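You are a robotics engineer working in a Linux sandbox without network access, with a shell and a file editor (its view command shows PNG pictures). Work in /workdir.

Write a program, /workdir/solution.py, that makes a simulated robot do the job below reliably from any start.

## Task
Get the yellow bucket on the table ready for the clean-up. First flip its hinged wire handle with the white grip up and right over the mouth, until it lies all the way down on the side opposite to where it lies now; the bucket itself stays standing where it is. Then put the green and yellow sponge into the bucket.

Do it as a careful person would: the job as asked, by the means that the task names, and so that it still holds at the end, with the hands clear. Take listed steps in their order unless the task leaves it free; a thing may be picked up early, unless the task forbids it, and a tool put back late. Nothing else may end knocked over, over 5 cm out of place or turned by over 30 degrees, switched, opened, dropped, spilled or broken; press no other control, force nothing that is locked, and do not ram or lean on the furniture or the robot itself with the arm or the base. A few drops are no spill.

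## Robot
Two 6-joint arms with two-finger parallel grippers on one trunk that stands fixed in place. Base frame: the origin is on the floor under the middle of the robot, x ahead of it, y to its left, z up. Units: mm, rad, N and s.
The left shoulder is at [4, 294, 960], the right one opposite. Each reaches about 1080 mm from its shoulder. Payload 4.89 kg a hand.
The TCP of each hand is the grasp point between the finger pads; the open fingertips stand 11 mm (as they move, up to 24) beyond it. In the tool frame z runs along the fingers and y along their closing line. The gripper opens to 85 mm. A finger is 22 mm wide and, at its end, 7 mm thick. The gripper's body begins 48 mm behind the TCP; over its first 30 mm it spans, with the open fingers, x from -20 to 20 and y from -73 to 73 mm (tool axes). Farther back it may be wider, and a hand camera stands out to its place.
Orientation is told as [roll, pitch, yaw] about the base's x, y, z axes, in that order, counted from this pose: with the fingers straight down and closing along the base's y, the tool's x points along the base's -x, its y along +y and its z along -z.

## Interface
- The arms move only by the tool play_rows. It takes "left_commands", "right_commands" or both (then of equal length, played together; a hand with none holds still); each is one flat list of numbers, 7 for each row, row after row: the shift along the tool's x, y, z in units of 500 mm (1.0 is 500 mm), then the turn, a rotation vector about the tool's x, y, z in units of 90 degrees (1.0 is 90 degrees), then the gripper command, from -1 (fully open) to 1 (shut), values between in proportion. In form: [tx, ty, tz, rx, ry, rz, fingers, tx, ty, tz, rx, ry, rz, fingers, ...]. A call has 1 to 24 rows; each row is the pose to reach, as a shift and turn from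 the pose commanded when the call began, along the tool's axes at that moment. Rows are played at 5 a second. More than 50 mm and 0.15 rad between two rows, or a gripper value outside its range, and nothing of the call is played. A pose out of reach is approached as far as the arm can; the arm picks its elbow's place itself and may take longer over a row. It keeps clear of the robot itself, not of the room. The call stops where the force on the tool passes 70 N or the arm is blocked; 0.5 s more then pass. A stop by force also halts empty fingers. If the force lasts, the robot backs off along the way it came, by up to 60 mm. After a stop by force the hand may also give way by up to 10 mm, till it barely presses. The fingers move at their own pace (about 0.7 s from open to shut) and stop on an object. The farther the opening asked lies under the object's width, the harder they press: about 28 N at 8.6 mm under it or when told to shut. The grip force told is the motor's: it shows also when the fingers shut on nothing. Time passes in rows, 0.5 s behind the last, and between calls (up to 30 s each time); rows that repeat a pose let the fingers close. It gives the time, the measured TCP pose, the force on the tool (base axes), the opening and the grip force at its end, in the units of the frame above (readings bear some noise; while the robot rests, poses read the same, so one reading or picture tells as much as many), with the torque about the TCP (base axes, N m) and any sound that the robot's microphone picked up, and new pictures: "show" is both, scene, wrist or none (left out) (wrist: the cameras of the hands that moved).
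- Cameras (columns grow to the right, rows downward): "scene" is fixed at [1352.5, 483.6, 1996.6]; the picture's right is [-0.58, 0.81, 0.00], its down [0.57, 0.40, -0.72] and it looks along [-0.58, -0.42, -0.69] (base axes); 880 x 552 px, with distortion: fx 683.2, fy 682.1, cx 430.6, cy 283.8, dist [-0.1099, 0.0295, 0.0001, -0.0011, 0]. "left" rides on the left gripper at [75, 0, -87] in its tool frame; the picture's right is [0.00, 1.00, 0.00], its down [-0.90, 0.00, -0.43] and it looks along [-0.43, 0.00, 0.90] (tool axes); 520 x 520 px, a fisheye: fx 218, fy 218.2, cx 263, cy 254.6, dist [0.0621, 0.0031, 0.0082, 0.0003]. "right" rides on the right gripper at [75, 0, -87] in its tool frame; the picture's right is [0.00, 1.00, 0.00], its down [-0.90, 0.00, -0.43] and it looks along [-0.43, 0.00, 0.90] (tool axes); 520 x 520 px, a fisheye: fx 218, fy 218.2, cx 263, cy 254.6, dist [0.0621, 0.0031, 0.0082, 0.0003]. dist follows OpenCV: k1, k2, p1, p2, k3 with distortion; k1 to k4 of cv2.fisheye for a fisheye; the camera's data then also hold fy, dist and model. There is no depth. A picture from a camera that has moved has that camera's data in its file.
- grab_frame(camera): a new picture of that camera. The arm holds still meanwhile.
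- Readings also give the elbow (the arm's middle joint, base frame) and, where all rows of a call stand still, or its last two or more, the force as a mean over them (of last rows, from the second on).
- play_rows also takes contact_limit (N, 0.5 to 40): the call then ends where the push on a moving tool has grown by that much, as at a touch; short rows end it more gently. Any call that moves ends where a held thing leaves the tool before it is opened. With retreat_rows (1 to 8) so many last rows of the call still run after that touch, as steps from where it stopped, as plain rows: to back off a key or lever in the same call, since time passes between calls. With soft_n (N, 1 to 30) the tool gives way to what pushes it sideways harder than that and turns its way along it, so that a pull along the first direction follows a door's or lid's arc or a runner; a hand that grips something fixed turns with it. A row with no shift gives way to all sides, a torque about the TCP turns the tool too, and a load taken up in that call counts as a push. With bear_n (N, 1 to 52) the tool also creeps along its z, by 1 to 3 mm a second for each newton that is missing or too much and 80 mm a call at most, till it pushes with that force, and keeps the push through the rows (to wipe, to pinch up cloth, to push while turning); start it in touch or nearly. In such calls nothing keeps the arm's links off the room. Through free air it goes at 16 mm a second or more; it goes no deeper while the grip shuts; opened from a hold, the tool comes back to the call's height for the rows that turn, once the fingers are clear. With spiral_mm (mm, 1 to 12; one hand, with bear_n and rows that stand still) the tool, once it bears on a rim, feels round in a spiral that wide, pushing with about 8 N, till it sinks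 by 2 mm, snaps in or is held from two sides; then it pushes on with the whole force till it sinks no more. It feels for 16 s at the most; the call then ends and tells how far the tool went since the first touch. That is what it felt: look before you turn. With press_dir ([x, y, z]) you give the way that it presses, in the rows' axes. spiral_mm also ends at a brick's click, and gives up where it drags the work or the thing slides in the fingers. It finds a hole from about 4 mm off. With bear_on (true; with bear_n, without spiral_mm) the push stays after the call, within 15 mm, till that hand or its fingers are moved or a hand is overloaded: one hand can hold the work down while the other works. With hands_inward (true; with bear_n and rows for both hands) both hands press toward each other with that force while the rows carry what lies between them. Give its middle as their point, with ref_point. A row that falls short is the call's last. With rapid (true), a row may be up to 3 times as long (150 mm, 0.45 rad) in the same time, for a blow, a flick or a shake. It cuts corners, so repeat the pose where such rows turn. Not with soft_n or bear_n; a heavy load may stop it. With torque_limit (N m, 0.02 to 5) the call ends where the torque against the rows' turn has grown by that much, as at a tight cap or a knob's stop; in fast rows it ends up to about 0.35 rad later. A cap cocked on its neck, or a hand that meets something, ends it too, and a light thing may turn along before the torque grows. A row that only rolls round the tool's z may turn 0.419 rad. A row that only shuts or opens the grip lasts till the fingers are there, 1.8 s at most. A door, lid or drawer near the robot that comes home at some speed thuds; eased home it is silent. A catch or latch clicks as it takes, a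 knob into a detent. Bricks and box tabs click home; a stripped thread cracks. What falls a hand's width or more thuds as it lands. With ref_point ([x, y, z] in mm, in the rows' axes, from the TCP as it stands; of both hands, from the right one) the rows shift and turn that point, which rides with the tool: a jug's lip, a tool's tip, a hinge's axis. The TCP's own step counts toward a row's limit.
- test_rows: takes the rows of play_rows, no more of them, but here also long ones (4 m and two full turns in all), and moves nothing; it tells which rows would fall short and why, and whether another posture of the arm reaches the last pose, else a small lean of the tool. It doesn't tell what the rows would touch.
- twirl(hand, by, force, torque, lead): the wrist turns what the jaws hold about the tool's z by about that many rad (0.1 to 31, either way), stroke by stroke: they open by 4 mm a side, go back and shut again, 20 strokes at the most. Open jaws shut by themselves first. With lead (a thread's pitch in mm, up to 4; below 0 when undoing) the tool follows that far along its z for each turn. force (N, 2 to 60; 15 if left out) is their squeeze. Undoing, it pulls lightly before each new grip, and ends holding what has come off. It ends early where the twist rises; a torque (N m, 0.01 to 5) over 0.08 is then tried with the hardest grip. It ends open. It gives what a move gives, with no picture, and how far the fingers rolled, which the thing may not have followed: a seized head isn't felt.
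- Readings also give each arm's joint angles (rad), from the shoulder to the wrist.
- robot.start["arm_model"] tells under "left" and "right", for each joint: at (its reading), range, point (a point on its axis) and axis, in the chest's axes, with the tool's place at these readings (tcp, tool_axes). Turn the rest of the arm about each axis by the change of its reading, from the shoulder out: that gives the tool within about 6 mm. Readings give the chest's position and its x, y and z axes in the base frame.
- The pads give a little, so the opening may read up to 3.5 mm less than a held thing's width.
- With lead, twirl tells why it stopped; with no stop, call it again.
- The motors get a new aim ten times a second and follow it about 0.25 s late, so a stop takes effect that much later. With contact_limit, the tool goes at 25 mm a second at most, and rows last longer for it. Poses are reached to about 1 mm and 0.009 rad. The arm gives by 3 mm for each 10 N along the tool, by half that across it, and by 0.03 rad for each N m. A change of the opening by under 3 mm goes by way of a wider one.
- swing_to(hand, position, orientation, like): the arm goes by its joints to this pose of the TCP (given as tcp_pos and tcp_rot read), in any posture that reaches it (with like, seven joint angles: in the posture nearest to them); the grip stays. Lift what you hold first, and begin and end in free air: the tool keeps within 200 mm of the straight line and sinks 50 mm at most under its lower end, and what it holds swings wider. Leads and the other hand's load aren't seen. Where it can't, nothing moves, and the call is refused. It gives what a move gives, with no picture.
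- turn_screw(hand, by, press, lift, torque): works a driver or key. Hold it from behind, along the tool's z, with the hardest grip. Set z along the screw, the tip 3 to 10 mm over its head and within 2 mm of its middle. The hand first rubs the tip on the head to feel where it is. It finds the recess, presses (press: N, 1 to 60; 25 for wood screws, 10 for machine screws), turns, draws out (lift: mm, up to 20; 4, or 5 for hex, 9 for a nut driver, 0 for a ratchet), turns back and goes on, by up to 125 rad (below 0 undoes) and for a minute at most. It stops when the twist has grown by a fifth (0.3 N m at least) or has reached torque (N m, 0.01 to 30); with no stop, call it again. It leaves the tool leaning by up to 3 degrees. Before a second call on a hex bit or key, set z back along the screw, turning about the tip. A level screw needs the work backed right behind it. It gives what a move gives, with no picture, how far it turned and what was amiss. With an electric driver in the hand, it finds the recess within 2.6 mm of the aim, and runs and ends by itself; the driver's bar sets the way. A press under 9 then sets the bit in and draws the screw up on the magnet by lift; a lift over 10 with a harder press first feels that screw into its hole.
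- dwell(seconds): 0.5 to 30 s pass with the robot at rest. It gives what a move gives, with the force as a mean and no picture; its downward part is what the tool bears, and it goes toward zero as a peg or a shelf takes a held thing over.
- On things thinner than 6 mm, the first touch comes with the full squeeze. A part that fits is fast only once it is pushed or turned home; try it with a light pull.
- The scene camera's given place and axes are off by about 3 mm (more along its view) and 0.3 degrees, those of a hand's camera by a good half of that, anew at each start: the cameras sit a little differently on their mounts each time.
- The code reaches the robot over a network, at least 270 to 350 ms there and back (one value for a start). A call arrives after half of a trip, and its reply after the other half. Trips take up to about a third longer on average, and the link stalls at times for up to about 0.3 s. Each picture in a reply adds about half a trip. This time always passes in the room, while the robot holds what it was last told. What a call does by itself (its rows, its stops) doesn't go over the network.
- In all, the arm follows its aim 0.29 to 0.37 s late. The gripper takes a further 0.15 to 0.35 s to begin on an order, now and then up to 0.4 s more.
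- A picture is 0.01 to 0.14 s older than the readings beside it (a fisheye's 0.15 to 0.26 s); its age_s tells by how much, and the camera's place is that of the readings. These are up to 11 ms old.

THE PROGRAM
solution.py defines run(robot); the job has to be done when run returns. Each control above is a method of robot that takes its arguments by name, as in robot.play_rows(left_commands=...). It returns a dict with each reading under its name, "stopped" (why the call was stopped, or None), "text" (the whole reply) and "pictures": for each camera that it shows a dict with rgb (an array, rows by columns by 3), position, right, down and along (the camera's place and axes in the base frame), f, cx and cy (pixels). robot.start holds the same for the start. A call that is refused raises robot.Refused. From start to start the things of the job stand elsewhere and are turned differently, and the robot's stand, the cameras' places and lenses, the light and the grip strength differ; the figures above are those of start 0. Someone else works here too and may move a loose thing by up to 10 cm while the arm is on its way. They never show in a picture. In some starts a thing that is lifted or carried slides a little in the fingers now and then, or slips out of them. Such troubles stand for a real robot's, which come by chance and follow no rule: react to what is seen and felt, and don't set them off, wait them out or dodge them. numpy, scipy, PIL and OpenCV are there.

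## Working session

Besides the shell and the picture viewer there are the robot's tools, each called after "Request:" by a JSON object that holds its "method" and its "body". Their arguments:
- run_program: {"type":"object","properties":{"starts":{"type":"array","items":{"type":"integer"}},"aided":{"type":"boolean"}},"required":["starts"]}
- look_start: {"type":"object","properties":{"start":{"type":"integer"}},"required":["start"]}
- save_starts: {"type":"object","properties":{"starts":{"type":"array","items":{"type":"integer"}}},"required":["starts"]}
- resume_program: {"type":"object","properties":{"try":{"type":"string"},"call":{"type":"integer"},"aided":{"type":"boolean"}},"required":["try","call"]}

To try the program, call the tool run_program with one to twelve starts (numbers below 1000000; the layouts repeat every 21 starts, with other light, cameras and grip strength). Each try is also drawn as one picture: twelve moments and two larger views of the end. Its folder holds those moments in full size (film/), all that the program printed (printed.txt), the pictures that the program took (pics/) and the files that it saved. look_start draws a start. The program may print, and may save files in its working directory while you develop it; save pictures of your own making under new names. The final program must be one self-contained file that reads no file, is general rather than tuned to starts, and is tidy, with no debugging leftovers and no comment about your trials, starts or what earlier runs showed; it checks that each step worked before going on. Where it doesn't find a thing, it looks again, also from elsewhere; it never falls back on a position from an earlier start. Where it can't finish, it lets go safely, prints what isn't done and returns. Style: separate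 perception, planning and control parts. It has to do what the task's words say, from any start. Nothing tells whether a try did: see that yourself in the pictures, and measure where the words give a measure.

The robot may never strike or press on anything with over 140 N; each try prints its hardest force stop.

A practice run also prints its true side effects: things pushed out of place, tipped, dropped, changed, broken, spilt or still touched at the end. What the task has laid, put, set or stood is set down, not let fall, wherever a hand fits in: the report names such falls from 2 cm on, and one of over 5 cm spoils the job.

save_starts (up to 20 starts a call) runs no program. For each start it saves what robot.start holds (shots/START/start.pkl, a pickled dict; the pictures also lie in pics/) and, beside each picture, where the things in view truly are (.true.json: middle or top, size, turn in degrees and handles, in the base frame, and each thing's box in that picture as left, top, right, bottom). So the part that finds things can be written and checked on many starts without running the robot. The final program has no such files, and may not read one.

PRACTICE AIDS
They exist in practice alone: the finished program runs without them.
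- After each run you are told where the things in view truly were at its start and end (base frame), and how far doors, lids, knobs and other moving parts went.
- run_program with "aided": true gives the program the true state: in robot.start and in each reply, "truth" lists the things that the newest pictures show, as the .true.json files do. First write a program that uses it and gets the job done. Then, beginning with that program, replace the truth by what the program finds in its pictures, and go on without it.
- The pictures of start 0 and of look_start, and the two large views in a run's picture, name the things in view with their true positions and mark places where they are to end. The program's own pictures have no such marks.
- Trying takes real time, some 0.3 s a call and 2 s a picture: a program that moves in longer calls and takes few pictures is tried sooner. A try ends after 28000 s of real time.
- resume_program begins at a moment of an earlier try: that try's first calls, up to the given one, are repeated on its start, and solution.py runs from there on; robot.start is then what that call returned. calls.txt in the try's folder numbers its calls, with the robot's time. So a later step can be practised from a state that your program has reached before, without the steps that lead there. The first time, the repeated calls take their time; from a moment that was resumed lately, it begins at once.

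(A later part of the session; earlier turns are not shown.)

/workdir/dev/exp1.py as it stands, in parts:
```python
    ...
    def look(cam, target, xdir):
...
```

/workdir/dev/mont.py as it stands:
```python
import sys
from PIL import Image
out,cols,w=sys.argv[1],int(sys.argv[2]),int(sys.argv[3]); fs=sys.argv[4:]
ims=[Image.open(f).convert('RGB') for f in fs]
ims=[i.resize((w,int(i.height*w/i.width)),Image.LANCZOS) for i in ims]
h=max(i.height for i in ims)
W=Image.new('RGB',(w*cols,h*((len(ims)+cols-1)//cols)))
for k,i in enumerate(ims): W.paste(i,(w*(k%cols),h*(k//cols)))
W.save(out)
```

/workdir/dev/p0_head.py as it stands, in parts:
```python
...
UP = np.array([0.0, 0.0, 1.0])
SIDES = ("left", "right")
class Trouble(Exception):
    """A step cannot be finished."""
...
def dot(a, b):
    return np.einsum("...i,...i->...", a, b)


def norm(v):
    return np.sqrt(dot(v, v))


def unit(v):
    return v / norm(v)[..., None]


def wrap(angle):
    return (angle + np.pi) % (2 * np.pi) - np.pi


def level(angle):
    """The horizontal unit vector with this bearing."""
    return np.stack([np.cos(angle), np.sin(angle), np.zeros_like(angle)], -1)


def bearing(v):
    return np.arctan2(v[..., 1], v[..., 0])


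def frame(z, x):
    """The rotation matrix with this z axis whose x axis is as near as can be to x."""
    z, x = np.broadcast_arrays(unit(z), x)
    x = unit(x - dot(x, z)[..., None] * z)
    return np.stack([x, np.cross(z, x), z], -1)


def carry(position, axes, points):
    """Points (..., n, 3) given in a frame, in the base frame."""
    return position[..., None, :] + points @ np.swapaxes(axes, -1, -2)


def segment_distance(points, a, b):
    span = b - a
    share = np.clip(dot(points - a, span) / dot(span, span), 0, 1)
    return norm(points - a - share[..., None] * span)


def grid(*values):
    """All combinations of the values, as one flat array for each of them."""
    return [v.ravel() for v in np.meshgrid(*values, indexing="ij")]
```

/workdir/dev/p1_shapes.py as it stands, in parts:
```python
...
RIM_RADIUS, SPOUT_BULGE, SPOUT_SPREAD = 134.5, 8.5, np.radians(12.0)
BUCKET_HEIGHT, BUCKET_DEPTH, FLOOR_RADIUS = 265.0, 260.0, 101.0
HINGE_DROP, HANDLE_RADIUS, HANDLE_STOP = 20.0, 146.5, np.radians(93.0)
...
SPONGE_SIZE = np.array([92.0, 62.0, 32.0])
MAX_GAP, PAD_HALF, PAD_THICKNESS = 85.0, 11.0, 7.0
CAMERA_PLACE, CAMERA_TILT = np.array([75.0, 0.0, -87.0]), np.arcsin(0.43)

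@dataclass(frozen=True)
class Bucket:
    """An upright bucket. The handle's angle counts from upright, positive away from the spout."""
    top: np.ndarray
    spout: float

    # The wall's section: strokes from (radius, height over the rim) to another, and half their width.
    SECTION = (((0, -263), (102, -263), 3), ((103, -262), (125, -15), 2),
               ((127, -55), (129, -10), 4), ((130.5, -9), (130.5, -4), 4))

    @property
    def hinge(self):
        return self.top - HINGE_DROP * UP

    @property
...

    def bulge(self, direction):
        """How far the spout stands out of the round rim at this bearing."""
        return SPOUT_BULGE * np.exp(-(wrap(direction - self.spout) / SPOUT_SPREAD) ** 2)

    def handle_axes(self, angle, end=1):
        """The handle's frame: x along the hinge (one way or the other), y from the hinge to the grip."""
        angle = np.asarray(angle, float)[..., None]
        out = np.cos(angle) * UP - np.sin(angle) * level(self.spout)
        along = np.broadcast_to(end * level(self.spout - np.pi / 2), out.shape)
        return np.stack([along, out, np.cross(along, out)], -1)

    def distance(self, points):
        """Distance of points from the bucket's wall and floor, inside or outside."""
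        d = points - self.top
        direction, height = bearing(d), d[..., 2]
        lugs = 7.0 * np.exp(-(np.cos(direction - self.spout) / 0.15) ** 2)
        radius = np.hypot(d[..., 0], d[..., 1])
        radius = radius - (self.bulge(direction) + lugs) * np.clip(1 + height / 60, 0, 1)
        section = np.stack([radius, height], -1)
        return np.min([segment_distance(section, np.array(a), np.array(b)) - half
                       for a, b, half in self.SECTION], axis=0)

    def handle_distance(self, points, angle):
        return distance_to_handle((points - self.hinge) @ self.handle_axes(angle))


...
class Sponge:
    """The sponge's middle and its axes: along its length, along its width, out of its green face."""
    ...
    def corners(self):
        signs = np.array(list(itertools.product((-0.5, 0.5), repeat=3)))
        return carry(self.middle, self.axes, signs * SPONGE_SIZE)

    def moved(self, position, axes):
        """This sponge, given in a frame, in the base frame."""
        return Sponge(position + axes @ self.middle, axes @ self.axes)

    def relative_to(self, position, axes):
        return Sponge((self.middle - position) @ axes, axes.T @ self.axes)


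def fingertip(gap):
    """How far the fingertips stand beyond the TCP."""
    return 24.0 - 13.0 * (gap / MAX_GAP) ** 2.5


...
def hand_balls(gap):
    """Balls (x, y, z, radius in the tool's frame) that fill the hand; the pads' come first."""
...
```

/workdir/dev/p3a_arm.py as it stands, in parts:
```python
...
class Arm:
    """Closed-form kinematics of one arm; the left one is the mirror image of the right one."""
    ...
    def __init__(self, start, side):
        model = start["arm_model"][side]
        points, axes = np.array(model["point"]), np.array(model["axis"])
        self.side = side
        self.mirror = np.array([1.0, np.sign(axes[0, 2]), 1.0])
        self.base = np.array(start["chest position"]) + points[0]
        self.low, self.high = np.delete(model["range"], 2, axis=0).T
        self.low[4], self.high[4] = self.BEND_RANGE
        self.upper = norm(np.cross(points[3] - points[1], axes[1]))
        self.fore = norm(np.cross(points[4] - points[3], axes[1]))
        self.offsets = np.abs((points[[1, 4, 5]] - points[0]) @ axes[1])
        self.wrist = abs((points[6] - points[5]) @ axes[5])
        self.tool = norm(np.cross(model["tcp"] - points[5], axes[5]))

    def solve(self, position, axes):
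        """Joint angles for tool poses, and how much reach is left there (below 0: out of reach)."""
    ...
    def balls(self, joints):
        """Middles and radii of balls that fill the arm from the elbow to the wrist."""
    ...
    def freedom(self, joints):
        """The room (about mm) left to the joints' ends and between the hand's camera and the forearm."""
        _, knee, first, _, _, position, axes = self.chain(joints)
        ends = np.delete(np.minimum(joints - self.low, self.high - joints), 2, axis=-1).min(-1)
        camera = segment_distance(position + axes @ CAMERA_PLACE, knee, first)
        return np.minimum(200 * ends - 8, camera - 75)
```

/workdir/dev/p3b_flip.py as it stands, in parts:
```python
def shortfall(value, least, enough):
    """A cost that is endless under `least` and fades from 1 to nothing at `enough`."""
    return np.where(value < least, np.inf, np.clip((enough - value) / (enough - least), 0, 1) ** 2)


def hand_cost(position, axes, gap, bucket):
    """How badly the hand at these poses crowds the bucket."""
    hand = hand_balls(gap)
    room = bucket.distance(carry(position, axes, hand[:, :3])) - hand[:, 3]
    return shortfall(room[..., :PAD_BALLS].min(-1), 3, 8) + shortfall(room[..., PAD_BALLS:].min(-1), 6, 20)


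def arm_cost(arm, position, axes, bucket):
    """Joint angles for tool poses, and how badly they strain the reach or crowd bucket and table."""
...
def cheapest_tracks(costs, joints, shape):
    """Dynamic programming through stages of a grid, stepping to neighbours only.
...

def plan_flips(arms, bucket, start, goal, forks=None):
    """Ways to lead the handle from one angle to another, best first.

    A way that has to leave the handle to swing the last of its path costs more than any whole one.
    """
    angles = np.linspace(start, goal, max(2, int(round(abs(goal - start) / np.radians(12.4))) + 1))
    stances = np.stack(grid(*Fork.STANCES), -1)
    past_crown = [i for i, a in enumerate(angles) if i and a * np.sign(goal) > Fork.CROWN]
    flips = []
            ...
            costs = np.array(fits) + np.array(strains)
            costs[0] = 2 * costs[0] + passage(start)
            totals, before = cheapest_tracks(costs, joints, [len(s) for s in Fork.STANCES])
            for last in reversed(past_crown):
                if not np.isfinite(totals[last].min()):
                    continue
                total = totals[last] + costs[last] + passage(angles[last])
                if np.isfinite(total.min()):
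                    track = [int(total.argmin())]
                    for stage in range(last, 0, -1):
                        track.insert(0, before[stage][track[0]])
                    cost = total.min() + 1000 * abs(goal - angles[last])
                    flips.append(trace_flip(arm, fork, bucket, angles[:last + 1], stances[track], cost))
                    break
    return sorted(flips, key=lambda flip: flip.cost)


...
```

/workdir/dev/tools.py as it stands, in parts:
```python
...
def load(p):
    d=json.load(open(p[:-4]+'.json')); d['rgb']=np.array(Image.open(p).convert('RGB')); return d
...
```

```bash
cd /workdir/dev && cat > p3c_route.py <<'E'
@dataclass
class Surroundings:
    """What a travelling arm has to keep clear of."""
    bucket: Bucket
    handle: float
    other_arm: tuple


def body_balls(arm, joints, gap, load=None):
    """Middles and radii of the balls of arm, hand and the sponge held (given in the tool's frame)."""
    hand = hand_balls(gap)
    if load is not None:
        hand = np.vstack([hand, np.c_[load.corners(), np.full(8, 2.0)]])
    middles, radii = arm.balls(joints)
    return (np.concatenate([middles, carry(*arm.pose(joints), hand[:, :3])], -2),
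            np.concatenate([radii, hand[:, 3]]))


def travel_room(arm, joints, gap, around, load=None):
    """For each posture, the least room that is left to each kind of obstacle."""
    middles, radii = body_balls(arm, joints, gap, load)
    bucket, (others, other_radii) = around.bucket, around.other_arm
    to_bucket = np.minimum(bucket.distance(middles), bucket.handle_distance(middles, around.handle))
    to_clutter = middles[..., 2] - bucket.table_z - 100
    to_mast = np.hypot(middles[..., 0] + 30, middles[..., 1]) - 130
    to_other = (norm(middles[..., None, :] - others) - other_radii).min(-1) - 20
    rooms = [(d - radii).min(-1) for d in (to_bucket, to_clutter, to_mast, to_other)]
    return np.stack(rooms + [arm.freedom(joints) + 30], -1)


def joint_line(arm, a, b, pace):
    """Postures from a (left out) to b, so close that the tool steps `pace` mm at most."""
    shares = np.linspace(0, 1, 200)
    position, axes = arm.pose(a + np.outer(shares, b - a))
    turn = Rotation.from_matrix(np.swapaxes(axes[:-1], -1, -2) @ axes[1:]).magnitude()
    effort = np.maximum(norm(np.diff(position, axis=0)) / pace, turn / 0.12) + 1e-6
    effort = np.r_[0, np.cumsum(np.maximum(effort, abs(b - a).max() / 200 / 0.2))]
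    marks = np.linspace(0, effort[-1], int(np.ceil(effort[-1])) + 1)[1:]
    return a + np.outer(np.interp(marks, effort, shares), b - a)


def plan_route(arm, start, goal, gap, around, load=None, pace=42.0):
    """The poses of a clear way between two postures, by way of raised ones if need be; or None."""
    wanted = np.minimum(travel_room(arm, np.array([start, goal]), gap, around, load) - 2, 30)

    def raised(joints):
        for lift, fold in ((0, 0), (0.1, 0), (0.15, 0.25), (0.25, 0.1), (0.35, 0.5), (0.5, 0.3), (0.7, 0.7)):
            yield joints + [0, -lift, fold, fold - lift, 0, 0]

    def clear(line, least):
        in_range = ((line > arm.low - 0.03) & (line < arm.high + 0.03)).all()
        return in_range and (travel_room(arm, line, gap, around, load) >= least).all()

    exits = [q for q in raised(start) if clear(joint_line(arm, start, q, 15), wanted[0])]
    entries = [q for q in raised(goal) if clear(joint_line(arm, q, goal, 15), wanted[1])]
    ways = sorted(([start, a, b, goal] for a in exits for b in entries),
                  key=lambda way: norm(np.diff(way, axis=0)).sum())
    for way in ways:
        if clear(joint_line(arm, way[1], way[2], 25), 30):
            lines = [joint_line(arm, a, b, pace) for a, b in zip(way, way[1:]) if norm(a - b) > 1e-6]
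            return [(*arm.pose(q), gap) for line in lines for q in line]
    return None


def plan_looks(arms, bucket, target, radius, heights):
    """Postures, best first, that show a level disc to a hand's camera, whole and as from above as can be."""
    short, height, pitch = grid(np.arange(0, 321, 20.0), heights, np.radians(np.arange(-10, 61, 5)))
    near, far = np.arctan2(short - radius, height), np.arctan2(short + radius, height)
    in_view = (near > pitch - np.radians(30)) & (far < pitch + np.radians(31))
    looks = []
    for arm, swing in itertools.product(arms, np.radians([-10, 15, -35])):
        ahead = level(bearing(target - arm.base) + swing * arm.mirror[1])
        axes = frame(np.outer(np.sin(pitch), ahead) - np.outer(np.cos(pitch), UP), -ahead)
        position = target - np.outer(short, ahead) + np.outer(height, UP) - axes @ CAMERA_PLACE
        joints, cost = arm_cost(arm, position, axes, bucket)
        hand = hand_balls(MAX_GAP)
        room = (bucket.distance(carry(position, axes, hand[:, :3])) - hand[:, 3]).min(-1)
        cost = np.where(in_view, cost + shortfall(room, 40, 80) + 2 * short / height + height / 300, np.inf)
        if np.isfinite(cost.min()):
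            looks.append((cost.min() + abs(swing + np.radians(10)), arm, joints[cost.argmin()]))
    return [look[1:] for look in sorted(looks, key=lambda look: look[0])]


E
cat > p4_control.py <<'E'
# ----------------------------------------------------------------------------- control

def straight(start, goal, step):
    """Waypoints (position, axes, gap) on the line from one waypoint to another."""
    turn = Rotation.from_matrix(start[1].T @ goal[1]).as_rotvec()
    count = int(np.ceil(max(norm(goal[0] - start[0]) / step, norm(turn) / 0.12, 1)))
    return [(start[0] + s * (goal[0] - start[0]), start[1] @ Rotation.from_rotvec(s * turn).as_matrix(), goal[2])
            for s in np.arange(1, count + 1) / count]


class Hand:
    """Moves one hand through waypoints (position, axes, gap) and keeps its readings."""
    ROWS, LONGEST_STEP = 24, 48.0

    def __init__(self, robot, side):
        self.robot, self.side = robot, side
        self.arm = Arm(robot.start, side)
        self.reading = robot.start
        self.aim = (*self.pose, MAX_GAP)
        self.home = self.joints

    def read(self, name):
        return np.array(self.reading[f"{self.side}_{name}"], float)

    @property
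    def pose(self):
        turn = Rotation.from_euler("xyz", self.read("tcp_rot")).as_matrix()
        return self.read("tcp_pos"), turn @ np.diag([-1.0, 1.0, -1.0])

    @property
    def joints(self):
        return self.arm.solve(*self.pose)[0]

    @property
    def gap(self):
        return float(self.read("finger_gap"))

    def rows(self, waypoints):
        position, axes, _ = self.aim
        rows = [np.r_[(p - position) @ axes / 500, Rotation.from_matrix(axes.T @ r).as_rotvec() / (np.pi / 2),
                      np.clip(1 - 2 * gap / MAX_GAP, -1, 1)] for p, r, gap in waypoints]
        return {f"{self.side}_commands": np.concatenate(rows).tolist()}

    def follow(self, waypoints, **options):
        """Plays the waypoints. Gives None if the last was reached, else what went wrong."""
        steps = []
        for waypoint in waypoints:
            steps += straight(steps[-1] if steps else self.aim, waypoint, self.LONGEST_STEP)
        calls = -(-len(steps) // self.ROWS)
        for call in range(calls):
            part = steps[call * len(steps) // calls:(call + 1) * len(steps) // calls]
            self.reading = self.robot.play_rows(**self.rows(part), **options)
            position, axes = self.pose
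            astray = Rotation.from_matrix(axes.T @ part[-1][1]).magnitude()
            missed = norm(position - part[-1][0]) > 12 or astray > 0.06
            if self.reading["stopped"] or missed:
                self.aim = (position, axes, part[-1][2])
                return self.reading["stopped"] or "the arm fell short of its aim"
            self.aim = part[-1]
        return None

    def go(self, waypoints, **options):
        failure = self.follow(waypoints, **options)
        if failure:
            raise Trouble(f"{self.side} hand: {failure}")

    def set_gap(self, gap):
        self.go([(*self.aim[:2], gap)])

    def picture(self, camera=None):
        camera = camera or self.side
        self.reading = self.robot.grab_frame(camera=camera)
        return View(self.reading["pictures"][camera])


E
cat > exp5.py <<'E'
def truth(r):
    return {x['name']: x for x in r['truth']}
class View:
    def __init__(self, p): pass

def run(robot):
    T = truth(robot.start)
    b = Bucket(np.array(T['bucket handle']['pivot']) + [0, 0, 20.], np.radians(T['bucket']['yaw'] + 90))
    H = {s: Hand(robot, s) for s in SIDES}
    def travel(h, q, gap=MAX_GAP, load=None):
        o = H['left' if h.side == 'right' else 'right']
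        ar = Surroundings(b, HANDLE_STOP, body_balls(o.arm, o.joints, MAX_GAP))
        w = plan_route(h.arm, h.joints, q, gap, ar, load); print('route', len(w))
        h.go(w)
    L = H['left']; q = L.joints; q[0] = -0.35; travel(L, q)
    h = H['right']
    c = np.array(T['sponge']['corners']); m = np.array(T['sponge']['centre'])
    e1, e2 = (c[1] - c[0]) * [1, 1, 0], (c[2] - c[1]) * [1, 1, 0]
    l = unit(e1 if norm(e1) > norm(e2) else e2)
    if dot(l, m - h.arm.base) < 0: l = -l
    g = np.radians(GAMMA)
    z = -np.cos(g) * UP + np.sin(g) * l; R = frame(z, np.cos(g) * l + np.sin(g) * UP) if GAMMA else frame(z, -l)
    ref = m + 7 * UP - (30 if GAMMA else 0) * l
    P = ref - z * (fingertip(60) - 11)
    q, re = h.arm.solve(P - 60 * z + 60 * UP, R); print(q, re, h.arm.solve(P, R))
    if abs(q[5]) > 3: print('roll!')
    travel(h, q); h.picture()
    h.go([(P - 60 * z, R, 85)] + straight((P - 60 * z, R, 85), (P, R, 85), 15)); h.picture()
    h.set_gap(0); print(h.gap, h.read('finger_force'), h.pose[0] - P); h.picture()
    h.go([(P + 150 * UP, R, 0)]); h.picture(); print(h.gap, truth(h.reading)['sponge'], h.pose[0])
    u = level(bearing(b.top - h.arm.base) - 0.18)
    R2 = frame(-UP, -u); P2 = b.top + 15 * u
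    h.go([(P + 370 * UP, R, 0)])
    travel(h, h.arm.solve(P2 + 110 * UP, R2)[0], 0)
    h.go(straight(h.aim, (P2 - 175 * UP, R2, 0), 30)); h.picture(); print(h.gap, h.pose[0], truth(h.reading).get('sponge'))
    h.set_gap(85); h.picture(); print(h.reading['text'][:200], truth(h.reading).get('sponge'))
    h.go(straight(h.aim, (P2 + 110 * UP, R2, 85), 40)); h.picture(); print(truth(h.reading).get('sponge'))
E
(cat p0_head.py p1_shapes.py p3a_arm.py p3b_flip.py p3c_route.py p4_control.py exp5.py; echo GAMMA=0) > ../solution.py
```

```text
(no output)
```

Request:
{"method": "run_program", "body": {"starts": [6], "aided": true}}

```text
start 6: the program crashed; ended at 19 s after 9 calls; force stops 0; side effects: sponge is still touched; picture: runs/008_start6/film.png
truly, at the start (base frame, mm): bucket handle middle [645.0, -183.0, 1018.0], turned to 93.0 degrees (shut 93.0, open -93.0); sponge middle [445.0, 166.0, 796.0]; bucket middle [711.0, -68.0, 912.0], turned -30.0 degrees
truly, at the end (base frame, mm): bucket handle middle [645.0, -183.0, 1018.0], turned to 93.0 degrees (shut 93.0, open -93.0); sponge middle [448.0, 168.0, 927.0]; bucket middle [711.0, -68.0, 912.0], turned -30.0 degrees; wooden stir stick middle [567.0, 338.0, 781.0], turned -48.0 degrees; wooden stir stick middle [578.0, 366.0, 781.0], turned -41.0 degrees; bamboo swirl stick middle [746.0, 181.0, 782.0], turned -42.0 degrees; cup of blue pearl paint middle [637.0, 476.0, 816.0], turned 150.0 degrees
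truly, parts that move: bucket handle turns from 93 (shut) to -93 (open) degrees: 93 at the start, 93 to 93 on the way, 93 at the end
route 9
[ 0.79727106  0.55793443  1.3997306   1.95766503  1.57079633 -1.74088812] 191.71265010089246 (array([ 0.79727106,  0.6972675 ,  1.51048295,  2.20775046,  1.57079633,
       -1.74088812]), np.float64(221.73168775135412))
route 22
16.6 41.3 [-0.6         1.3         4.94219581]
Traceback (most recent call last):
  File "solution.py", line 598, in run
    h.go([(P + 150 * UP, R, 0)]); h.picture(); print(h.gap, truth(h.reading)['sponge'], h.pose[0])
                                                     ^^^^^
  File "solution.py", line 529, in gap
    return float(self.read("finger_gap"))
                 ~~~~~~~~~^^^^^^^^^^^^^^
  File "solution.py", line 516, in read
    return np.array(self.reading[f"{self.side}_{name}"], float)
                    ~~~~~~~~~~~~^^^^^^^^^^^^^^^^^^^^^^^
KeyError: 'right_finger_gap'
```

```bash
cd /workdir && sed -i 's/^GAMMA=0/GAMMA=45/' solution.py
```

```text
(no output)
```

Request:
{"method": "run_program", "body": {"starts": [6], "aided": true}}

```text
start 6: the program crashed; ended at 7 s after 2 calls; force stops 1, the hardest at 70 N; side effects: none; picture: runs/009_start6/film.png
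truly, at the start (base frame, mm): bucket handle middle [645.0, -183.0, 1018.0], turned to 93.0 degrees (shut 93.0, open -93.0); sponge middle [445.0, 166.0, 796.0]; bucket middle [711.0, -68.0, 912.0], turned -30.0 degrees
truly, at the end (base frame, mm): bucket handle middle [646.0, -183.0, 1018.0], turned to 93.0 degrees (shut 93.0, open -93.0); sponge middle [445.0, 166.0, 796.0]; bucket middle [713.0, -68.0, 912.0], turned -30.0 degrees; wooden stir stick middle [567.0, 338.0, 781.0], turned -48.0 degrees; bamboo swirl stick middle [746.0, 181.0, 782.0], turned -42.0 degrees; wooden stir stick middle [578.0, 366.0, 781.0], turned -41.0 degrees; cup of blue pearl paint middle [637.0, 476.0, 816.0], turned 150.0 degrees
truly, parts that move: bucket handle turns from 93 (shut) to -93 (open) degrees: 93 at the start, 93 to 93 on the way, 93 at the end
route 9
[0.46349009 0.71012627 1.27229535 1.53261173 0.9030384  0.90854726] 159.53815092387504 (array([0.51581062, 0.80911846, 1.40065611, 1.79831911, 0.88118928,
       0.96962859]), np.float64(191.9557279513549))
route 15
Traceback (most recent call last):
  File "solution.py", line 595, in run
    travel(h, q); h.picture()
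    ~~~~~~^^^^^^
  File "solution.py", line 582, in travel
    h.go(w)
    ~~~~^^^
  File "solution.py", line 558, in go
    raise Trouble(f"{self.side} hand: {failure}")
<run_path>.Trouble: right hand: stopped in row 15 (right hand): the force on the tool passed its limit at 70 N (the readings are from after the stop); the commanded pose is now the measured one
```

```bash
cd /workdir; python3 dev/mont.py /tmp/z.png 3 560 $(ls runs/008_start6/pics/*right.png | tail -4) runs/008_start6/film/11* runs/009_start6/film/11*
```

```text
(no output)
```

View /tmp/z.png

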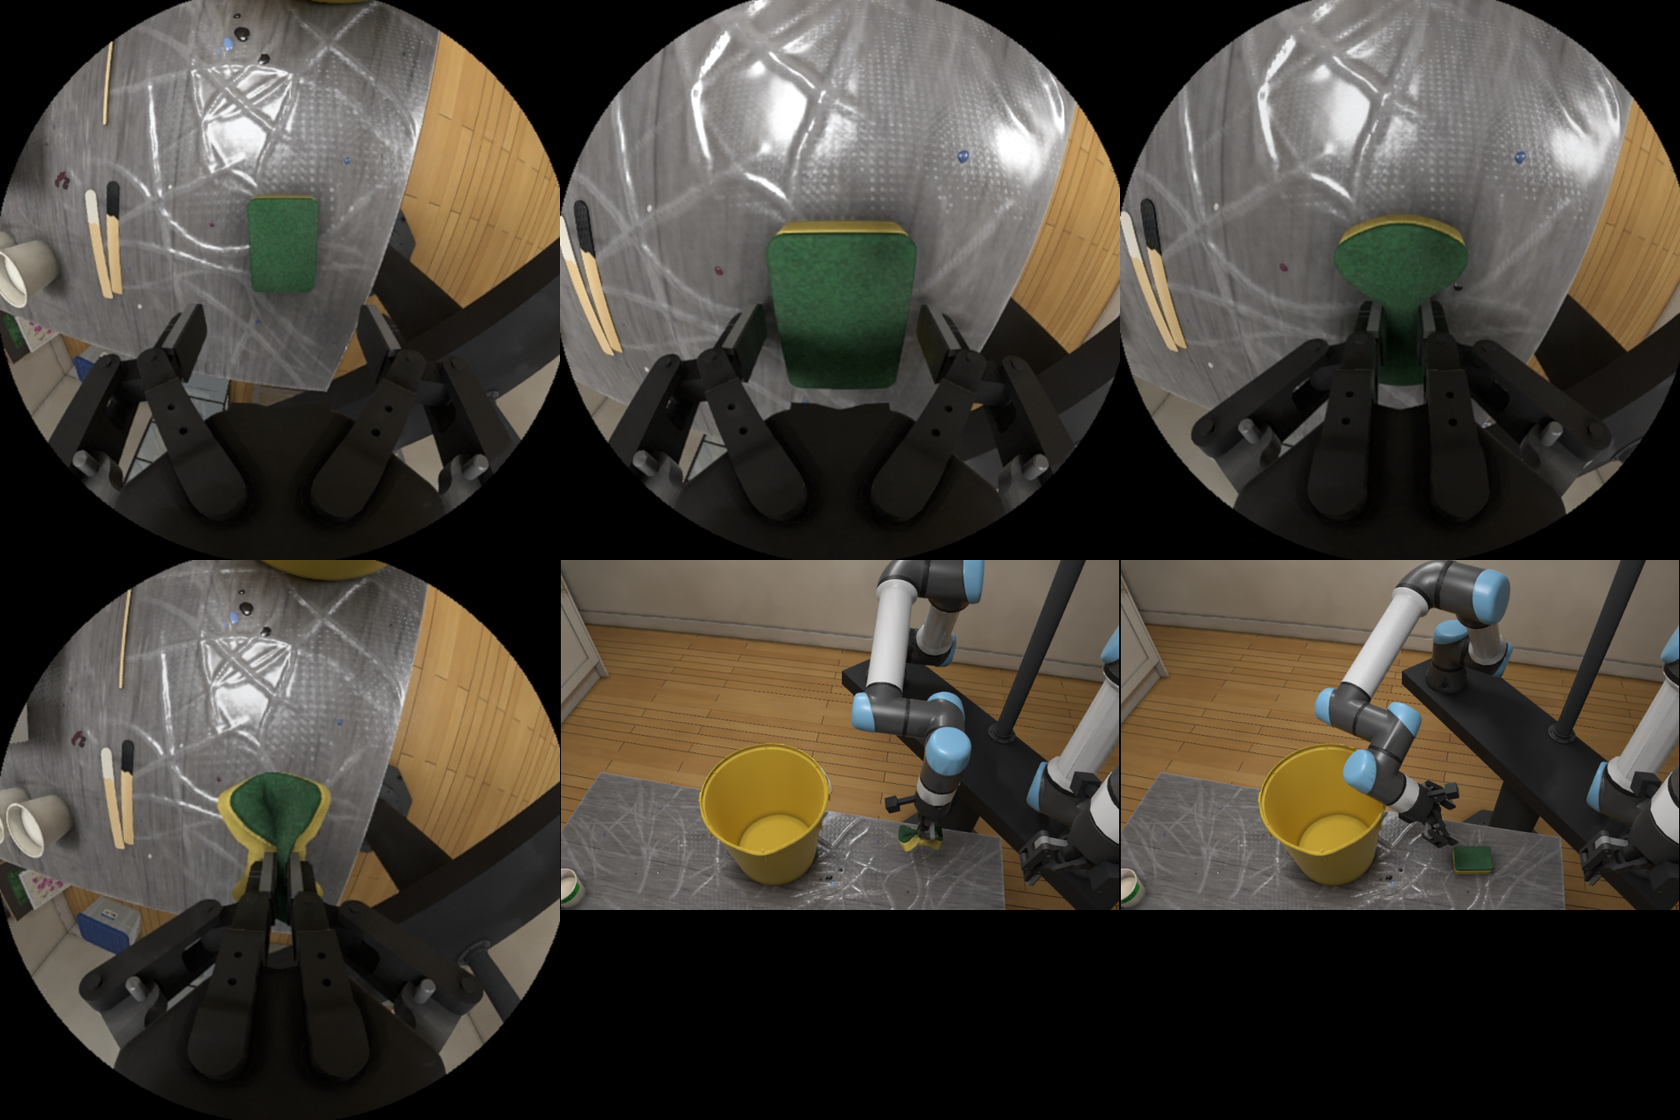

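```bash
cd /workdir/dev && python3 - <<'E'
s=open('p4_control.py').read()
a=s.index("    def picture")
s=s[:a]+'''    def picture(self, camera=None):
        camera = camera or self.side
        self.shot = self.robot.grab_frame(camera=camera)
        return View(self.shot["pictures"][camera])


'''
open('p4_control.py','w').write(s)
s=open('exp5.py').read()
s=s.replace("truth(h.reading)","truth(h.shot)").replace("L = H['left']","L = H['right']").replace("    h = H['right']","    h = H['left']")
s=s.replace("if dot(l, m - h.arm.base) < 0","if dot(l, b.top - m) < 0").replace("- 0.18)","+ 0.18)").replace(", 0)])",", 40)])").replace("set_gap(0)","set_gap(40)").replace("[0], 0)","[0], 40)").replace("R2, 0)","R2, 40)")
s=s.replace("h.picture(); print(h.gap, h.pose[0],","h.picture(); print(h.gap, h.read('finger_force'), h.pose[0],")
open('exp5.py','w').write(s)
E
(cat p0_head.py p1_shapes.py p3a_arm.py p3b_flip.py p3c_route.py p4_control.py exp5.py; echo GAMMA=0) > ../solution.py
```

```text
(no output)
```

Request:
{"method": "run_program", "body": {"starts": [6], "aided": true}}

```text
start 6: the program crashed; ended at 15 s after 10 calls; force stops 0; side effects: sponge is still touched; picture: runs/010_start6/film.png
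truly, at the start (base frame, mm): bucket handle middle [645.0, -183.0, 1018.0], turned to 93.0 degrees (shut 93.0, open -93.0); sponge middle [445.0, 166.0, 796.0]; bucket middle [711.0, -68.0, 912.0], turned -30.0 degrees
truly, at the end (base frame, mm): bucket handle middle [645.0, -183.0, 1018.0], turned to 93.0 degrees (shut 93.0, open -93.0); sponge middle [447.0, 166.0, 1157.0]; bucket middle [711.0, -68.0, 912.0], turned -30.0 degrees; wooden stir stick middle [567.0, 338.0, 781.0], turned -48.0 degrees
truly, parts that move: bucket handle turns from 93 (shut) to -93 (open) degrees: 93 at the start, 93 to 93 on the way, 93 at the end
route 5
[ 0.28865599  0.02784415  2.11523009  2.14307423  1.57079633 -0.31477748] 414.8265212815554 (array([ 0.28865599,  0.26558116,  2.24956046,  2.51514162,  1.57079633,
       -0.31477748]), np.float64(463.2696742122596))
route 9
42.3 8.6 [-0.8         0.8         1.84219581]
41.9 {'name': 'sponge', 'centre': [447.0, 166.0, 939.0], 'corners': [[501.0, 167.0, 927.0], [430.0, 216.0, 927.0], [394.0, 163.0, 927.0], [465.0, 115.0, 927.0]], 'top_z': 958.0} [445.2 166.6 961. ]
Traceback (most recent call last):
  File "solution.py", line 602, in run
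    travel(h, h.arm.solve(P2 + 110 * UP, R2)[0], 40)
    ~~~~~~^^^^^^^^^^^^^^^^^^^^^^^^^^^^^^^^^^^^^^^^^^
  File "solution.py", line 581, in travel
    w = plan_route(h.arm, h.joints, q, gap, ar, load); print('route', len(w))
                                                                      ~~~^^^
TypeError: object of type 'NoneType' has no len()
```

```bash
cd /workdir && sed -i 's/^GAMMA=0/GAMMA=45/' solution.py
```

```text
(no output)
```

Request:
{"method": "run_program", "body": {"starts": [6], "aided": true}}

```text
start 6: the program crashed; ended at 2 s after 1 calls; force stops 0; side effects: none; picture: runs/011_start6/film.png
truly, at the start (base frame, mm): bucket handle middle [645.0, -183.0, 1018.0], turned to 93.0 degrees (shut 93.0, open -93.0); sponge middle [445.0, 166.0, 796.0]; bucket middle [711.0, -68.0, 912.0], turned -30.0 degrees
truly, at the end (base frame, mm): bucket handle middle [645.0, -183.0, 1018.0], turned to 93.0 degrees (shut 93.0, open -93.0); sponge middle [445.0, 166.0, 796.0]; bucket middle [711.0, -68.0, 912.0], turned -30.0 degrees
truly, parts that move: bucket handle turns from 93 (shut) to -93 (open) degrees: 93 at the start, 93 to 93 on the way, 93 at the end
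route 5
[-0.12255475 -0.19180126  2.89670304  3.34702145  1.08215078  2.58104561] 711.9057777991479 (array([0.01353507, 0.70713945, 2.78945747, 4.18995491, 1.16652715,
       2.6994969 ]), np.float64(670.1899012813394))
Traceback (most recent call last):
  File "solution.py", line 595, in run
    travel(h, q); h.picture()
    ~~~~~~^^^^^^
  File "solution.py", line 581, in travel
    w = plan_route(h.arm, h.joints, q, gap, ar, load); print('route', len(w))
                                                                      ~~~^^^
TypeError: object of type 'NoneType' has no len()
```

```bash
cd /workdir/dev && python3 - <<'E'
s=open('p1_shapes.py').read()
a=s.index("    # The wall's section"); b=s.index("    @property\n    def hinge")
s=s[:a]+s[b:]
a=s.index("        d = points - self.top\n"); b=s.index("    def handle_distance")
s=s[:a]+'''        d = points - self.top
        radius, height = np.sqrt(d[..., 0] ** 2 + d[..., 1] ** 2) + 1e-6, d[..., 2]
        cosine = d @ level(self.spout) / radius
        radius = radius - BULGES[((cosine + 1) * 500 + 0.5).astype(int)] * np.clip(1 + height / 60, 0, 1)
        return SECTION[np.clip(radius + 0.5, 0, 399).astype(int), np.clip(height + 400.5, 0, 699).astype(int)]

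'''+s[b:]
a=s.index("    def bulge"); b=s.index("    def handle_axes")
s=s[:a]+s[b:]
s=s.replace('''@dataclass(frozen=True)
class Bucket:''','''def spout_bulge(off_spout):
    """How far the rim stands out of its circle at this angle from the spout."""
    return SPOUT_BULGE * np.exp(-(wrap(off_spout) / SPOUT_SPREAD) ** 2)


def wall_tables():
    """Look-up tables: the distance from the bucket's round section by radius and height,
    and how far spout and hinge lugs stand out of it by the cosine of the angle from the spout."""
    strokes = (((0, -263), (102, -263), 3), ((103, -262), (125, -15), 2),
               ((127, -55), (129, -10), 4), ((130.5, -9), (130.5, -4), 4))
    cells = np.stack(np.meshgrid(np.arange(400), np.arange(-400, 300), indexing="ij"), -1)
    section = np.min([segment_distance(cells, np.array(a), np.array(b)) - half for a, b, half in strokes], 0)
    cosine = np.linspace(-1, 1, 1001)
    return section, spout_bulge(np.arccos(cosine)) + 7 * np.exp(-(cosine / 0.15) ** 2)


SECTION, BULGES = wall_tables()


@dataclass(frozen=True)
class Bucket:''')
open('p1_shapes.py','w').write(s)
s=open('p3a_arm.py').read()
s=s.replace("        self.low[4], self.high[4] = self.BEND_RANGE\n","        self.low[4], self.high[4] = self.BEND_RANGE\n        self.low[2] = -np.inf  # a stretched elbow is told by the reach\n")
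s=s.replace("np.delete(np.minimum(joints - self.low, self.high - joints), 2, axis=-1).min(-1)","np.minimum(joints - self.low, self.high - joints).min(-1)")
open('p3a_arm.py','w').write(s)
E
cat > p3d_sponge.py <<'E'
@dataclass
class Pick:
    """A grasp: the pose, the gap that squeezes the sponge, and the sponge in the tool's frame."""
    arm: Arm
    position: np.ndarray
    axes: np.ndarray
    gap: float
    load: Sponge
    cost: float

    HOVER = 90.0

    def above(self, height, gap):
        return self.position + height * UP, self.axes, gap


def plan_picks(arm, sponge, bucket, lean):
    """Grasps at an end of the sponge with the hand leaning back, so that the sponge reaches beyond the tips."""
    upright = int(np.argmax(abs(sponge.axes[2])))
    flat = [k for k in range(3) if k != upright]
    picks = []
    for (across, along), sign in itertools.product((flat, flat[::-1]), (-1, 1)):
        if SPONGE_SIZE[across] > MAX_GAP - 15:
            continue
        ahead = level(bearing(sign * sponge.axes[:, along]))
        gap, height = 0.62 * SPONGE_SIZE[across], SPONGE_SIZE[upright]
        axes = frame(np.sin(lean) * ahead - np.cos(lean) * UP, ahead)
        pad = sponge.middle + (height / 2 - 10) * UP - (SPONGE_SIZE[along] / 2 - 16) * ahead * (lean > 0)
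        position = pad - (fingertip(gap) - PAD_HALF) * axes[:, 2]
        path = position + np.outer([0, 0.5 * Pick.HOVER, Pick.HOVER], UP)
        path_axes = np.broadcast_to(axes, (3, 3, 3))
        cost = (arm_cost(arm, path, path_axes, bucket)[1] + 2 * hand_cost(path, path_axes, MAX_GAP, bucket)).max()
        over_clutter = np.sin(lean) * (1 - np.cos(bearing(ahead) - bearing(sponge.middle)))
        if np.isfinite(cost):
            picks.append(Pick(arm, position, axes, gap, sponge.relative_to(position, axes), cost + over_clutter))
    return picks


@dataclass
class Lowering:
    """Tool poses from over the bucket's mouth down to where the sponge is let go, and its height there."""
    poses: list
    fall: float
    cost: float


def plan_lowering(arm, load, bucket):
    """The way into the bucket that brings the sponge lowest; None if there is none."""
    heights = [300, 265, 230, 195, 160, 130, 100, 75, 55, 42, 30, 20, 12, 6, 0]
    options = (np.radians(np.arange(-24, 65, 8)), np.arange(-90, 61, 15.0), np.arange(-30, 31, 15.0))
    pitch, forward, sideways = grid(*options)
    d = bucket.top - arm.base
    ahead = level(bearing(d) - arm.mirror[1] * np.arcsin(arm.offsets[2] / np.hypot(d[0], d[1])))
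    left = np.cross(UP, ahead)
    best = None
    for roll in np.radians([0, -55, 55, -110, 110, -160, 160]):
        axes = frame(np.outer(np.sin(pitch), ahead) - np.outer(np.cos(pitch), UP), -ahead)
        axes = axes @ Rotation.from_rotvec(roll * UP).as_matrix()
        place = np.outer(forward, ahead) + np.outer(sideways, left)
        corners = carry(place, axes, load.corners())
        lowest = corners[..., 2].min(-1)
        spread = np.hypot(corners[..., 0], corners[..., 1]).max(-1)
        perch = (axes @ load.middle)[:, 2] - lowest - SPONGE_SIZE[2] / 2
        positions = [bucket.top + place + np.outer(h - BUCKET_DEPTH - lowest, UP) for h in heights]
        joints, costs = zip(*[arm_cost(arm, p, axes, bucket) for p in positions])
        costs = [cost + hand_cost(p, axes, MAX_GAP, bucket, 2) + shortfall(FLOOR_RADIUS + h / 15 - spread, 8, 25)
                 for cost, p, h in zip(costs, positions, heights)]
        totals, before = cheapest_tracks([c / 4 for c in costs], joints, [len(o) for o in options])
        for stage, height in enumerate(heights):
            total = totals[stage] + costs[stage] + (height + 0.3 * perch) / 5
            if np.isfinite(total.min()) and (best is None or total.min() < best.cost):
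                track = backtrack(before, stage, total.argmin())
                best = Lowering([(positions[s][c], axes[c]) for s, c in enumerate(track)], height, total.min())
    return best


def plan_transfers(arms, sponge, bucket, lowerings):
    """Picks with their ways into the bucket, best first. `lowerings` keeps these for later calls."""
    transfers = []
    for arm, lean in itertools.product(arms, LEANS):
        for pick in plan_picks(arm, sponge, bucket, np.radians(lean)):
            shape = np.sort(np.round(pick.load.corners() / 4), axis=0)
            key = (arm.side, shape.tobytes())
            if key not in lowerings:
                lowerings[key] = plan_lowering(arm, pick.load, bucket)
            if lowerings[key]:
                transfers.append((pick, lowerings[key]))
    return sorted(transfers, key=lambda t: t[0].cost + t[1].cost)


LEANS = (0, 20, 35, 45)
E
python3 - <<'E'
s=open('/workdir/dev/p3b_flip.py').read()
s=s.replace("def hand_cost(position, axes, gap, bucket):","def hand_cost(position, axes, gap, bucket, caution=1):")
s=s.replace("    room = bucket.distance(carry(position, axes, hand[:, :3])) - hand[:, 3]\n","    room = (bucket.distance(carry(position, axes, hand[:, :3])) - hand[:, 3]) / caution\n")
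s=s.replace("""                    track = [int(total.argmin())]
                    for stage in range(last, 0, -1):
                        track.insert(0, before[stage][track[0]])
""","""                    track = backtrack(before, last, total.argmin())
""")
s=s.replace('''def plan_flips''','''def backtrack(before, stage, cell):
    """The cells, from the first stage on, of the track that ends at this one."""
    track = [cell]
    for back in before[stage:0:-1]:
        track.insert(0, back[track[0]])
    return track


def plan_flips''')
open('/workdir/dev/p3b_flip.py','w').write(s)
E
sed -i 's/key = (arm.side, shape.tobytes())/key = (arm.side, *shape.astype(int).ravel())/' p3d_sponge.py
cat > common.py <<'E'
import pickle,time,sys,json,glob,os
exec(''.join(open('/workdir/dev/'+f).read() for f in('p0_head.py','p1_shapes.py','p2_percept.py','p3a_arm.py','p3b_flip.py','p3c_route.py','p3d_sponge.py') if os.path.exists('/workdir/dev/'+f)))
def true_things(d):
    b=Bucket(np.array(d['bucket handle']['pivot'])+[0,0,20.],np.radians(d['bucket']['yaw']+90))
    if 'sponge' not in d: return b,None
    c=np.array(d['sponge']['corners']); e1,e2=(c[1]-c[0])*[1,1,0],(c[2]-c[1])*[1,1,0]
    return b,Sponge(np.array(d['sponge']['centre']),frame(UP,e1 if norm(e1)>norm(e2) else e2))
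def layout(s):
    return true_things({x['name']:x for x in json.load(open(f'/workdir/shots/{s}/pics/000_scene.true.json'))['things']})
def start(s): return pickle.load(open(f'/workdir/shots/{s}/start.pkl','rb'))
E
cat > t_sp.py <<'E'
exec(open('/workdir/dev/common.py').read())
st=start(6); arms=[Arm(st,s) for s in SIDES]
for s in map(int,sys.argv[1:]) if sys.argv[1:] else range(21):
    b,sp=layout(s); t=time.time(); T=plan_transfers(arms,sp,b,{}); t=time.time()-t
    def d(x):
        p,l=x; P,R=l.poses[-1]; m=p.load.moved(P,R).middle
        return '%s lean %2.0f fall %2d cdrop %2.0f z %.0f c %.1f+%.1f'%(p.arm.side[0],np.degrees(np.arccos(-p.axes[2,2])),l.fall,m[2]-801,P[2],p.cost,l.cost)
    fl=[x for x in T if x[0].axes[2,2]<-.999]
    print(s,'%.0fs'%t,len(T),d(T[0]) if T else None,'|',d(fl[0]) if fl else None)
E
python3 t_sp.py
```

```text
0 19s 15 r lean 45 fall  0 cdrop 32 z 871 c 0.2+2.9 | r lean  0 fall 30 cdrop 44 z 861 c 0.0+9.0
1 21s 13 r lean 45 fall  0 cdrop 28 z 866 c 0.9+4.5 | r lean  0 fall 30 cdrop 37 z 855 c 0.0+11.3
2 19s 13 r lean 45 fall  0 cdrop 32 z 871 c 0.5+3.4 | r lean  0 fall 30 cdrop 37 z 855 c 0.0+9.5
3 16s 9 r lean 45 fall  0 cdrop 28 z 866 c 0.2+3.8 | r lean  0 fall 30 cdrop 37 z 855 c 0.0+9.8
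4 17s 13 r lean 35 fall  0 cdrop 28 z 865 c 1.3+3.3 | r lean  0 fall 30 cdrop 37 z 855 c 1.2+9.3
5 16s 13 r lean 20 fall  0 cdrop 26 z 860 c 0.3+3.8 | r lean  0 fall 30 cdrop 42 z 860 c 0.0+8.2
6 18s 11 r lean 45 fall  0 cdrop 32 z 871 c 0.3+2.8 | r lean  0 fall 20 cdrop 40 z 856 c 0.0+7.9
7 12s 16 r lean 45 fall  0 cdrop 32 z 871 c 0.7+3.1 | r lean  0 fall 30 cdrop 37 z 855 c 0.0+9.3
8 13s 16 r lean 45 fall  0 cdrop 32 z 871 c 0.6+3.0 | r lean  0 fall 30 cdrop 36 z 854 c 0.0+9.2
9 11s 16 r lean 45 fall  0 cdrop 28 z 866 c 0.7+6.0 | r lean  0 fall 55 cdrop 62 z 880 c 0.0+13.3
10 18s 16 r lean 45 fall  0 cdrop 28 z 866 c 0.6+4.1 | r lean  0 fall 30 cdrop 37 z 855 c 0.0+10.5
11 11s 13 r lean 45 fall 30 cdrop 62 z 897 c 1.0+13.0 | r lean  0 fall 75 cdrop 92 z 909 c 0.5+18.5
12 12s 10 r lean 45 fall  0 cdrop 32 z 871 c 0.3+2.9 | l lean  0 fall 30 cdrop 42 z 860 c 0.0+8.2
13 14s 13 r lean 35 fall  0 cdrop 29 z 864 c 0.1+3.1 | r lean  0 fall 30 cdrop 36 z 854 c 0.0+9.1
14 11s 16 r lean 45 fall  0 cdrop 28 z 866 c 0.5+4.8 | r lean  0 fall 30 cdrop 37 z 855 c 0.0+11.9
15 15s 8 r lean 45 fall 42 cdrop 75 z 907 c 0.6+14.6 | r lean  0 fall 75 cdrop 92 z 909 c 0.0+19.2
16 12s 7 r lean 45 fall  0 cdrop 28 z 866 c 0.5+5.0 | r lean  0 fall 55 cdrop 55 z 873 c 0.2+12.9
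17 12s 7 l lean 45 fall  0 cdrop 28 z 866 c 1.4+3.9 | l lean  0 fall 30 cdrop 37 z 855 c 0.0+10.0
18 8s 9 l lean 45 fall 30 cdrop 62 z 897 c 0.3+12.2 | r lean  0 fall 55 cdrop 62 z 880 c 0.0+14.0
19 10s 15 r lean 35 fall  0 cdrop 28 z 865 c 0.0+3.4 | r lean  0 fall 30 cdrop 37 z 855 c 0.0+9.4
20 11s 13 r lean 45 fall  0 cdrop 28 z 866 c 0.8+5.0 | r lean  0 fall 55 cdrop 55 z 873 c 0.0+13.0
```

```bash
cd /workdir/dev && cat > exp6.py <<'E'
def truth(r):
    return {x['name']: x for x in r['truth']}
class View:
    def __init__(self, p): pass
def true_things(d):
    b=Bucket(np.array(d['bucket handle']['pivot'])+[0,0,20.],np.radians(d['bucket']['yaw']+90))
    c=np.array(d['sponge']['corners']); e1,e2=(c[1]-c[0])*[1,1,0],(c[2]-c[1])*[1,1,0]
    return b,Sponge(np.array(d['sponge']['centre']),frame(UP,e1 if norm(e1)>norm(e2) else e2))

def run(robot):
    b, sp = true_things(truth(robot.start))
    H = {s: Hand(robot, s) for s in SIDES}
    def travel(h, q, gap=MAX_GAP, load=None):
        o = H['left' if h.side == 'right' else 'right']
        ar = Surroundings(b, HANDLE_STOP, body_balls(o.arm, o.joints, MAX_GAP))
        w = plan_route(h.arm, h.joints, q, gap, ar, load)
        h.go(w)
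    pick, low = plan_transfers([h.arm for h in H.values()], sp, b, {})[0]
    h = H[pick.arm.side]; o = H['left' if h.side == 'right' else 'right']
    q = o.joints; q[0] = -0.35; travel(o, q)
    travel(h, h.arm.solve(*pick.above(90, 85)[:2])[0]); h.picture(); print(truth(h.shot).get('sponge'))
    h.go(straight(h.aim, pick.above(0, 85), 20)); h.picture()
    h.set_gap(pick.gap); print(h.gap, h.read('finger_force')); h.picture()
    h.go([pick.above(90, pick.gap)]); h.picture(); print(h.gap, h.read('finger_force'), truth(h.shot).get('sponge'), h.pose[0])
    travel(h, h.arm.solve(*low.poses[0])[0], pick.gap, pick.load)
    poses = [(p, r, pick.gap) for p, r in low.poses]
    poses = [(p * [1, 1, 0] + UP * max(p[2], low.poses[-1][0][2] + EXTRA), r, g) for p, r, g in poses]
    h.go(poses); h.picture(); print('plan fall', low.fall, h.gap, h.read('finger_force'), h.pose[0], truth(h.shot).get('sponge'))
    h.set_gap(85); h.picture(); print(h.reading['text'][:60], truth(h.shot).get('sponge'))
    h.go([(p, r, 85) for p, r, g in poses[::-1]]); h.picture()
E
(cat p0_head.py p1_shapes.py p3a_arm.py p3b_flip.py p3c_route.py p3d_sponge.py p4_control.py exp6.py; echo "LEANS=(0,); EXTRA=8") > ../solution.py
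```

```text
(no output)
```

Request:
{"method": "run_program", "body": {"starts": [6,15], "aided": true}}

```text
start 6: the program ran to its end; ended at 41 s after 17 calls; force stops 0; side effects: sponge was let fall 3 cm into its place; picture: runs/012_start6/film.png
truly, at the start (base frame, mm): bucket handle middle [645.0, -183.0, 1018.0], turned to 93.0 degrees (shut 93.0, open -93.0); sponge middle [445.0, 166.0, 796.0]; bucket middle [711.0, -68.0, 912.0], turned -30.0 degrees
truly, at the end (base frame, mm): bucket handle middle [645.0, -183.0, 1018.0], turned to 93.0 degrees (shut 93.0, open -93.0); sponge middle [689.0, -73.0, 800.0]; bucket middle [711.0, -68.0, 912.0], turned -30.0 degrees; bamboo swirl stick middle [746.0, 181.0, 782.0], turned -42.0 degrees
truly, parts that move: bucket handle turns from 93 (shut) to -93 (open) degrees: 93 at the start, 93 to 93 on the way, 93 at the end
{'name': 'sponge', 'centre': [445.0, 166.0, 796.0], 'corners': [[499.0, 165.0, 797.0], [425.0, 216.0, 783.0], [392.0, 166.0, 797.0], [466.0, 116.0, 809.0]], 'top_z': 812.0}
40.2 8.3
39.7 6.7 {'name': 'sponge', 'centre': [448.0, 166.0, 880.0], 'corners': [[501.0, 168.0, 868.0], [431.0, 216.0, 868.0], [395.0, 163.0, 868.0], [465.0, 115.0, 868.0]], 'top_z': 899.0} [446.2 166.8 904.9]
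plan fall 20 39.7 5.8 [698.3 -72.5 864.6] {'name': 'sponge', 'centre': [687.0, -75.0, 842.0], 'corners': [[741.0, -78.0, 835.0], [675.0, -23.0, 855.0], [633.0, -74.0, 851.0], [697.0, -127.0, 833.0]], 'top_z': 874.0}
clock: 36.1
left_tcp_pos: [507.2, 439.9, 1280.9]
left_tcp_ro {'name': 'sponge', 'centre': [689.0, -73.0, 800.0], 'corners': [[743.0, -77.0, 787.0], [672.0, -22.0, 787.0], [636.0, -70.0, 787.0], [707.0, -124.0, 787.0]], 'top_z': 816.0}

start 15: the program ran to its end; ended at 36 s after 16 calls; force stops 0; side effects: sponge was dropped, not set down; sponge was let fall 10 cm into its place; picture: runs/012_start15/film.png
truly, at the start (base frame, mm): bucket handle middle [1099.0, -349.0, 1018.0], turned to 93.0 degrees (shut 93.0, open -93.0); sponge middle [448.0, 104.0, 796.0]; bucket middle [1025.0, -240.0, 912.0], turned 34.0 degrees
truly, at the end (base frame, mm): bucket handle middle [1099.0, -349.0, 1018.0], turned to 93.0 degrees (shut 93.0, open -93.0); sponge middle [1029.0, -251.0, 800.0]; bucket middle [1025.0, -240.0, 912.0], turned 34.0 degrees; cup of red pearl paint middle [1256.0, -342.0, 816.0], turned -165.0 degrees
truly, parts that move: bucket handle turns from 93 (shut) to -93 (open) degrees: 93 at the start, 93 to 93 on the way, 93 at the end
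{'name': 'sponge', 'centre': [448.0, 104.0, 796.0], 'corners': [[483.0, 145.0, 783.0], [396.0, 121.0, 783.0], [412.0, 63.0, 783.0], [499.0, 87.0, 797.0]], 'top_z': 812.0}
40.7 8.2
40.4 6.3 {'name': 'sponge', 'centre': [449.0, 105.0, 879.0], 'corners': [[482.0, 147.0, 867.0], [399.0, 124.0, 867.0], [416.0, 63.0, 866.0], [498.0, 85.0, 866.0]], 'top_z': 898.0} [448.3 104.5 903.6]
plan fall 75 40.4 6.1 [1025.2 -254.9  915.4] {'name': 'sponge', 'centre': [1036.0, -255.0, 893.0], 'corners': [[1080.0, -224.0, 900.0], [1017.0, -205.0, 900.0], [993.0, -288.0, 888.0], [1057.0, -306.0, 887.0]], 'top_z': 923.0}
clock: 31.7
left_tcp_pos: [547.2, 455.5, 1327.3]
left_tcp_ro {'name': 'sponge', 'centre': [1029.0, -251.0, 800.0], 'corners': [[1068.0, -213.0, 787.0], [1009.0, -201.0, 787.0], [991.0, -289.0, 801.0], [1050.0, -301.0, 787.0]], 'top_z': 816.0}
```

```bash
cd /workdir && sed -i 's/^LEANS=(0,); EXTRA=8/LEANS=(45,); EXTRA=0/' solution.py
```

```text
(no output)
```

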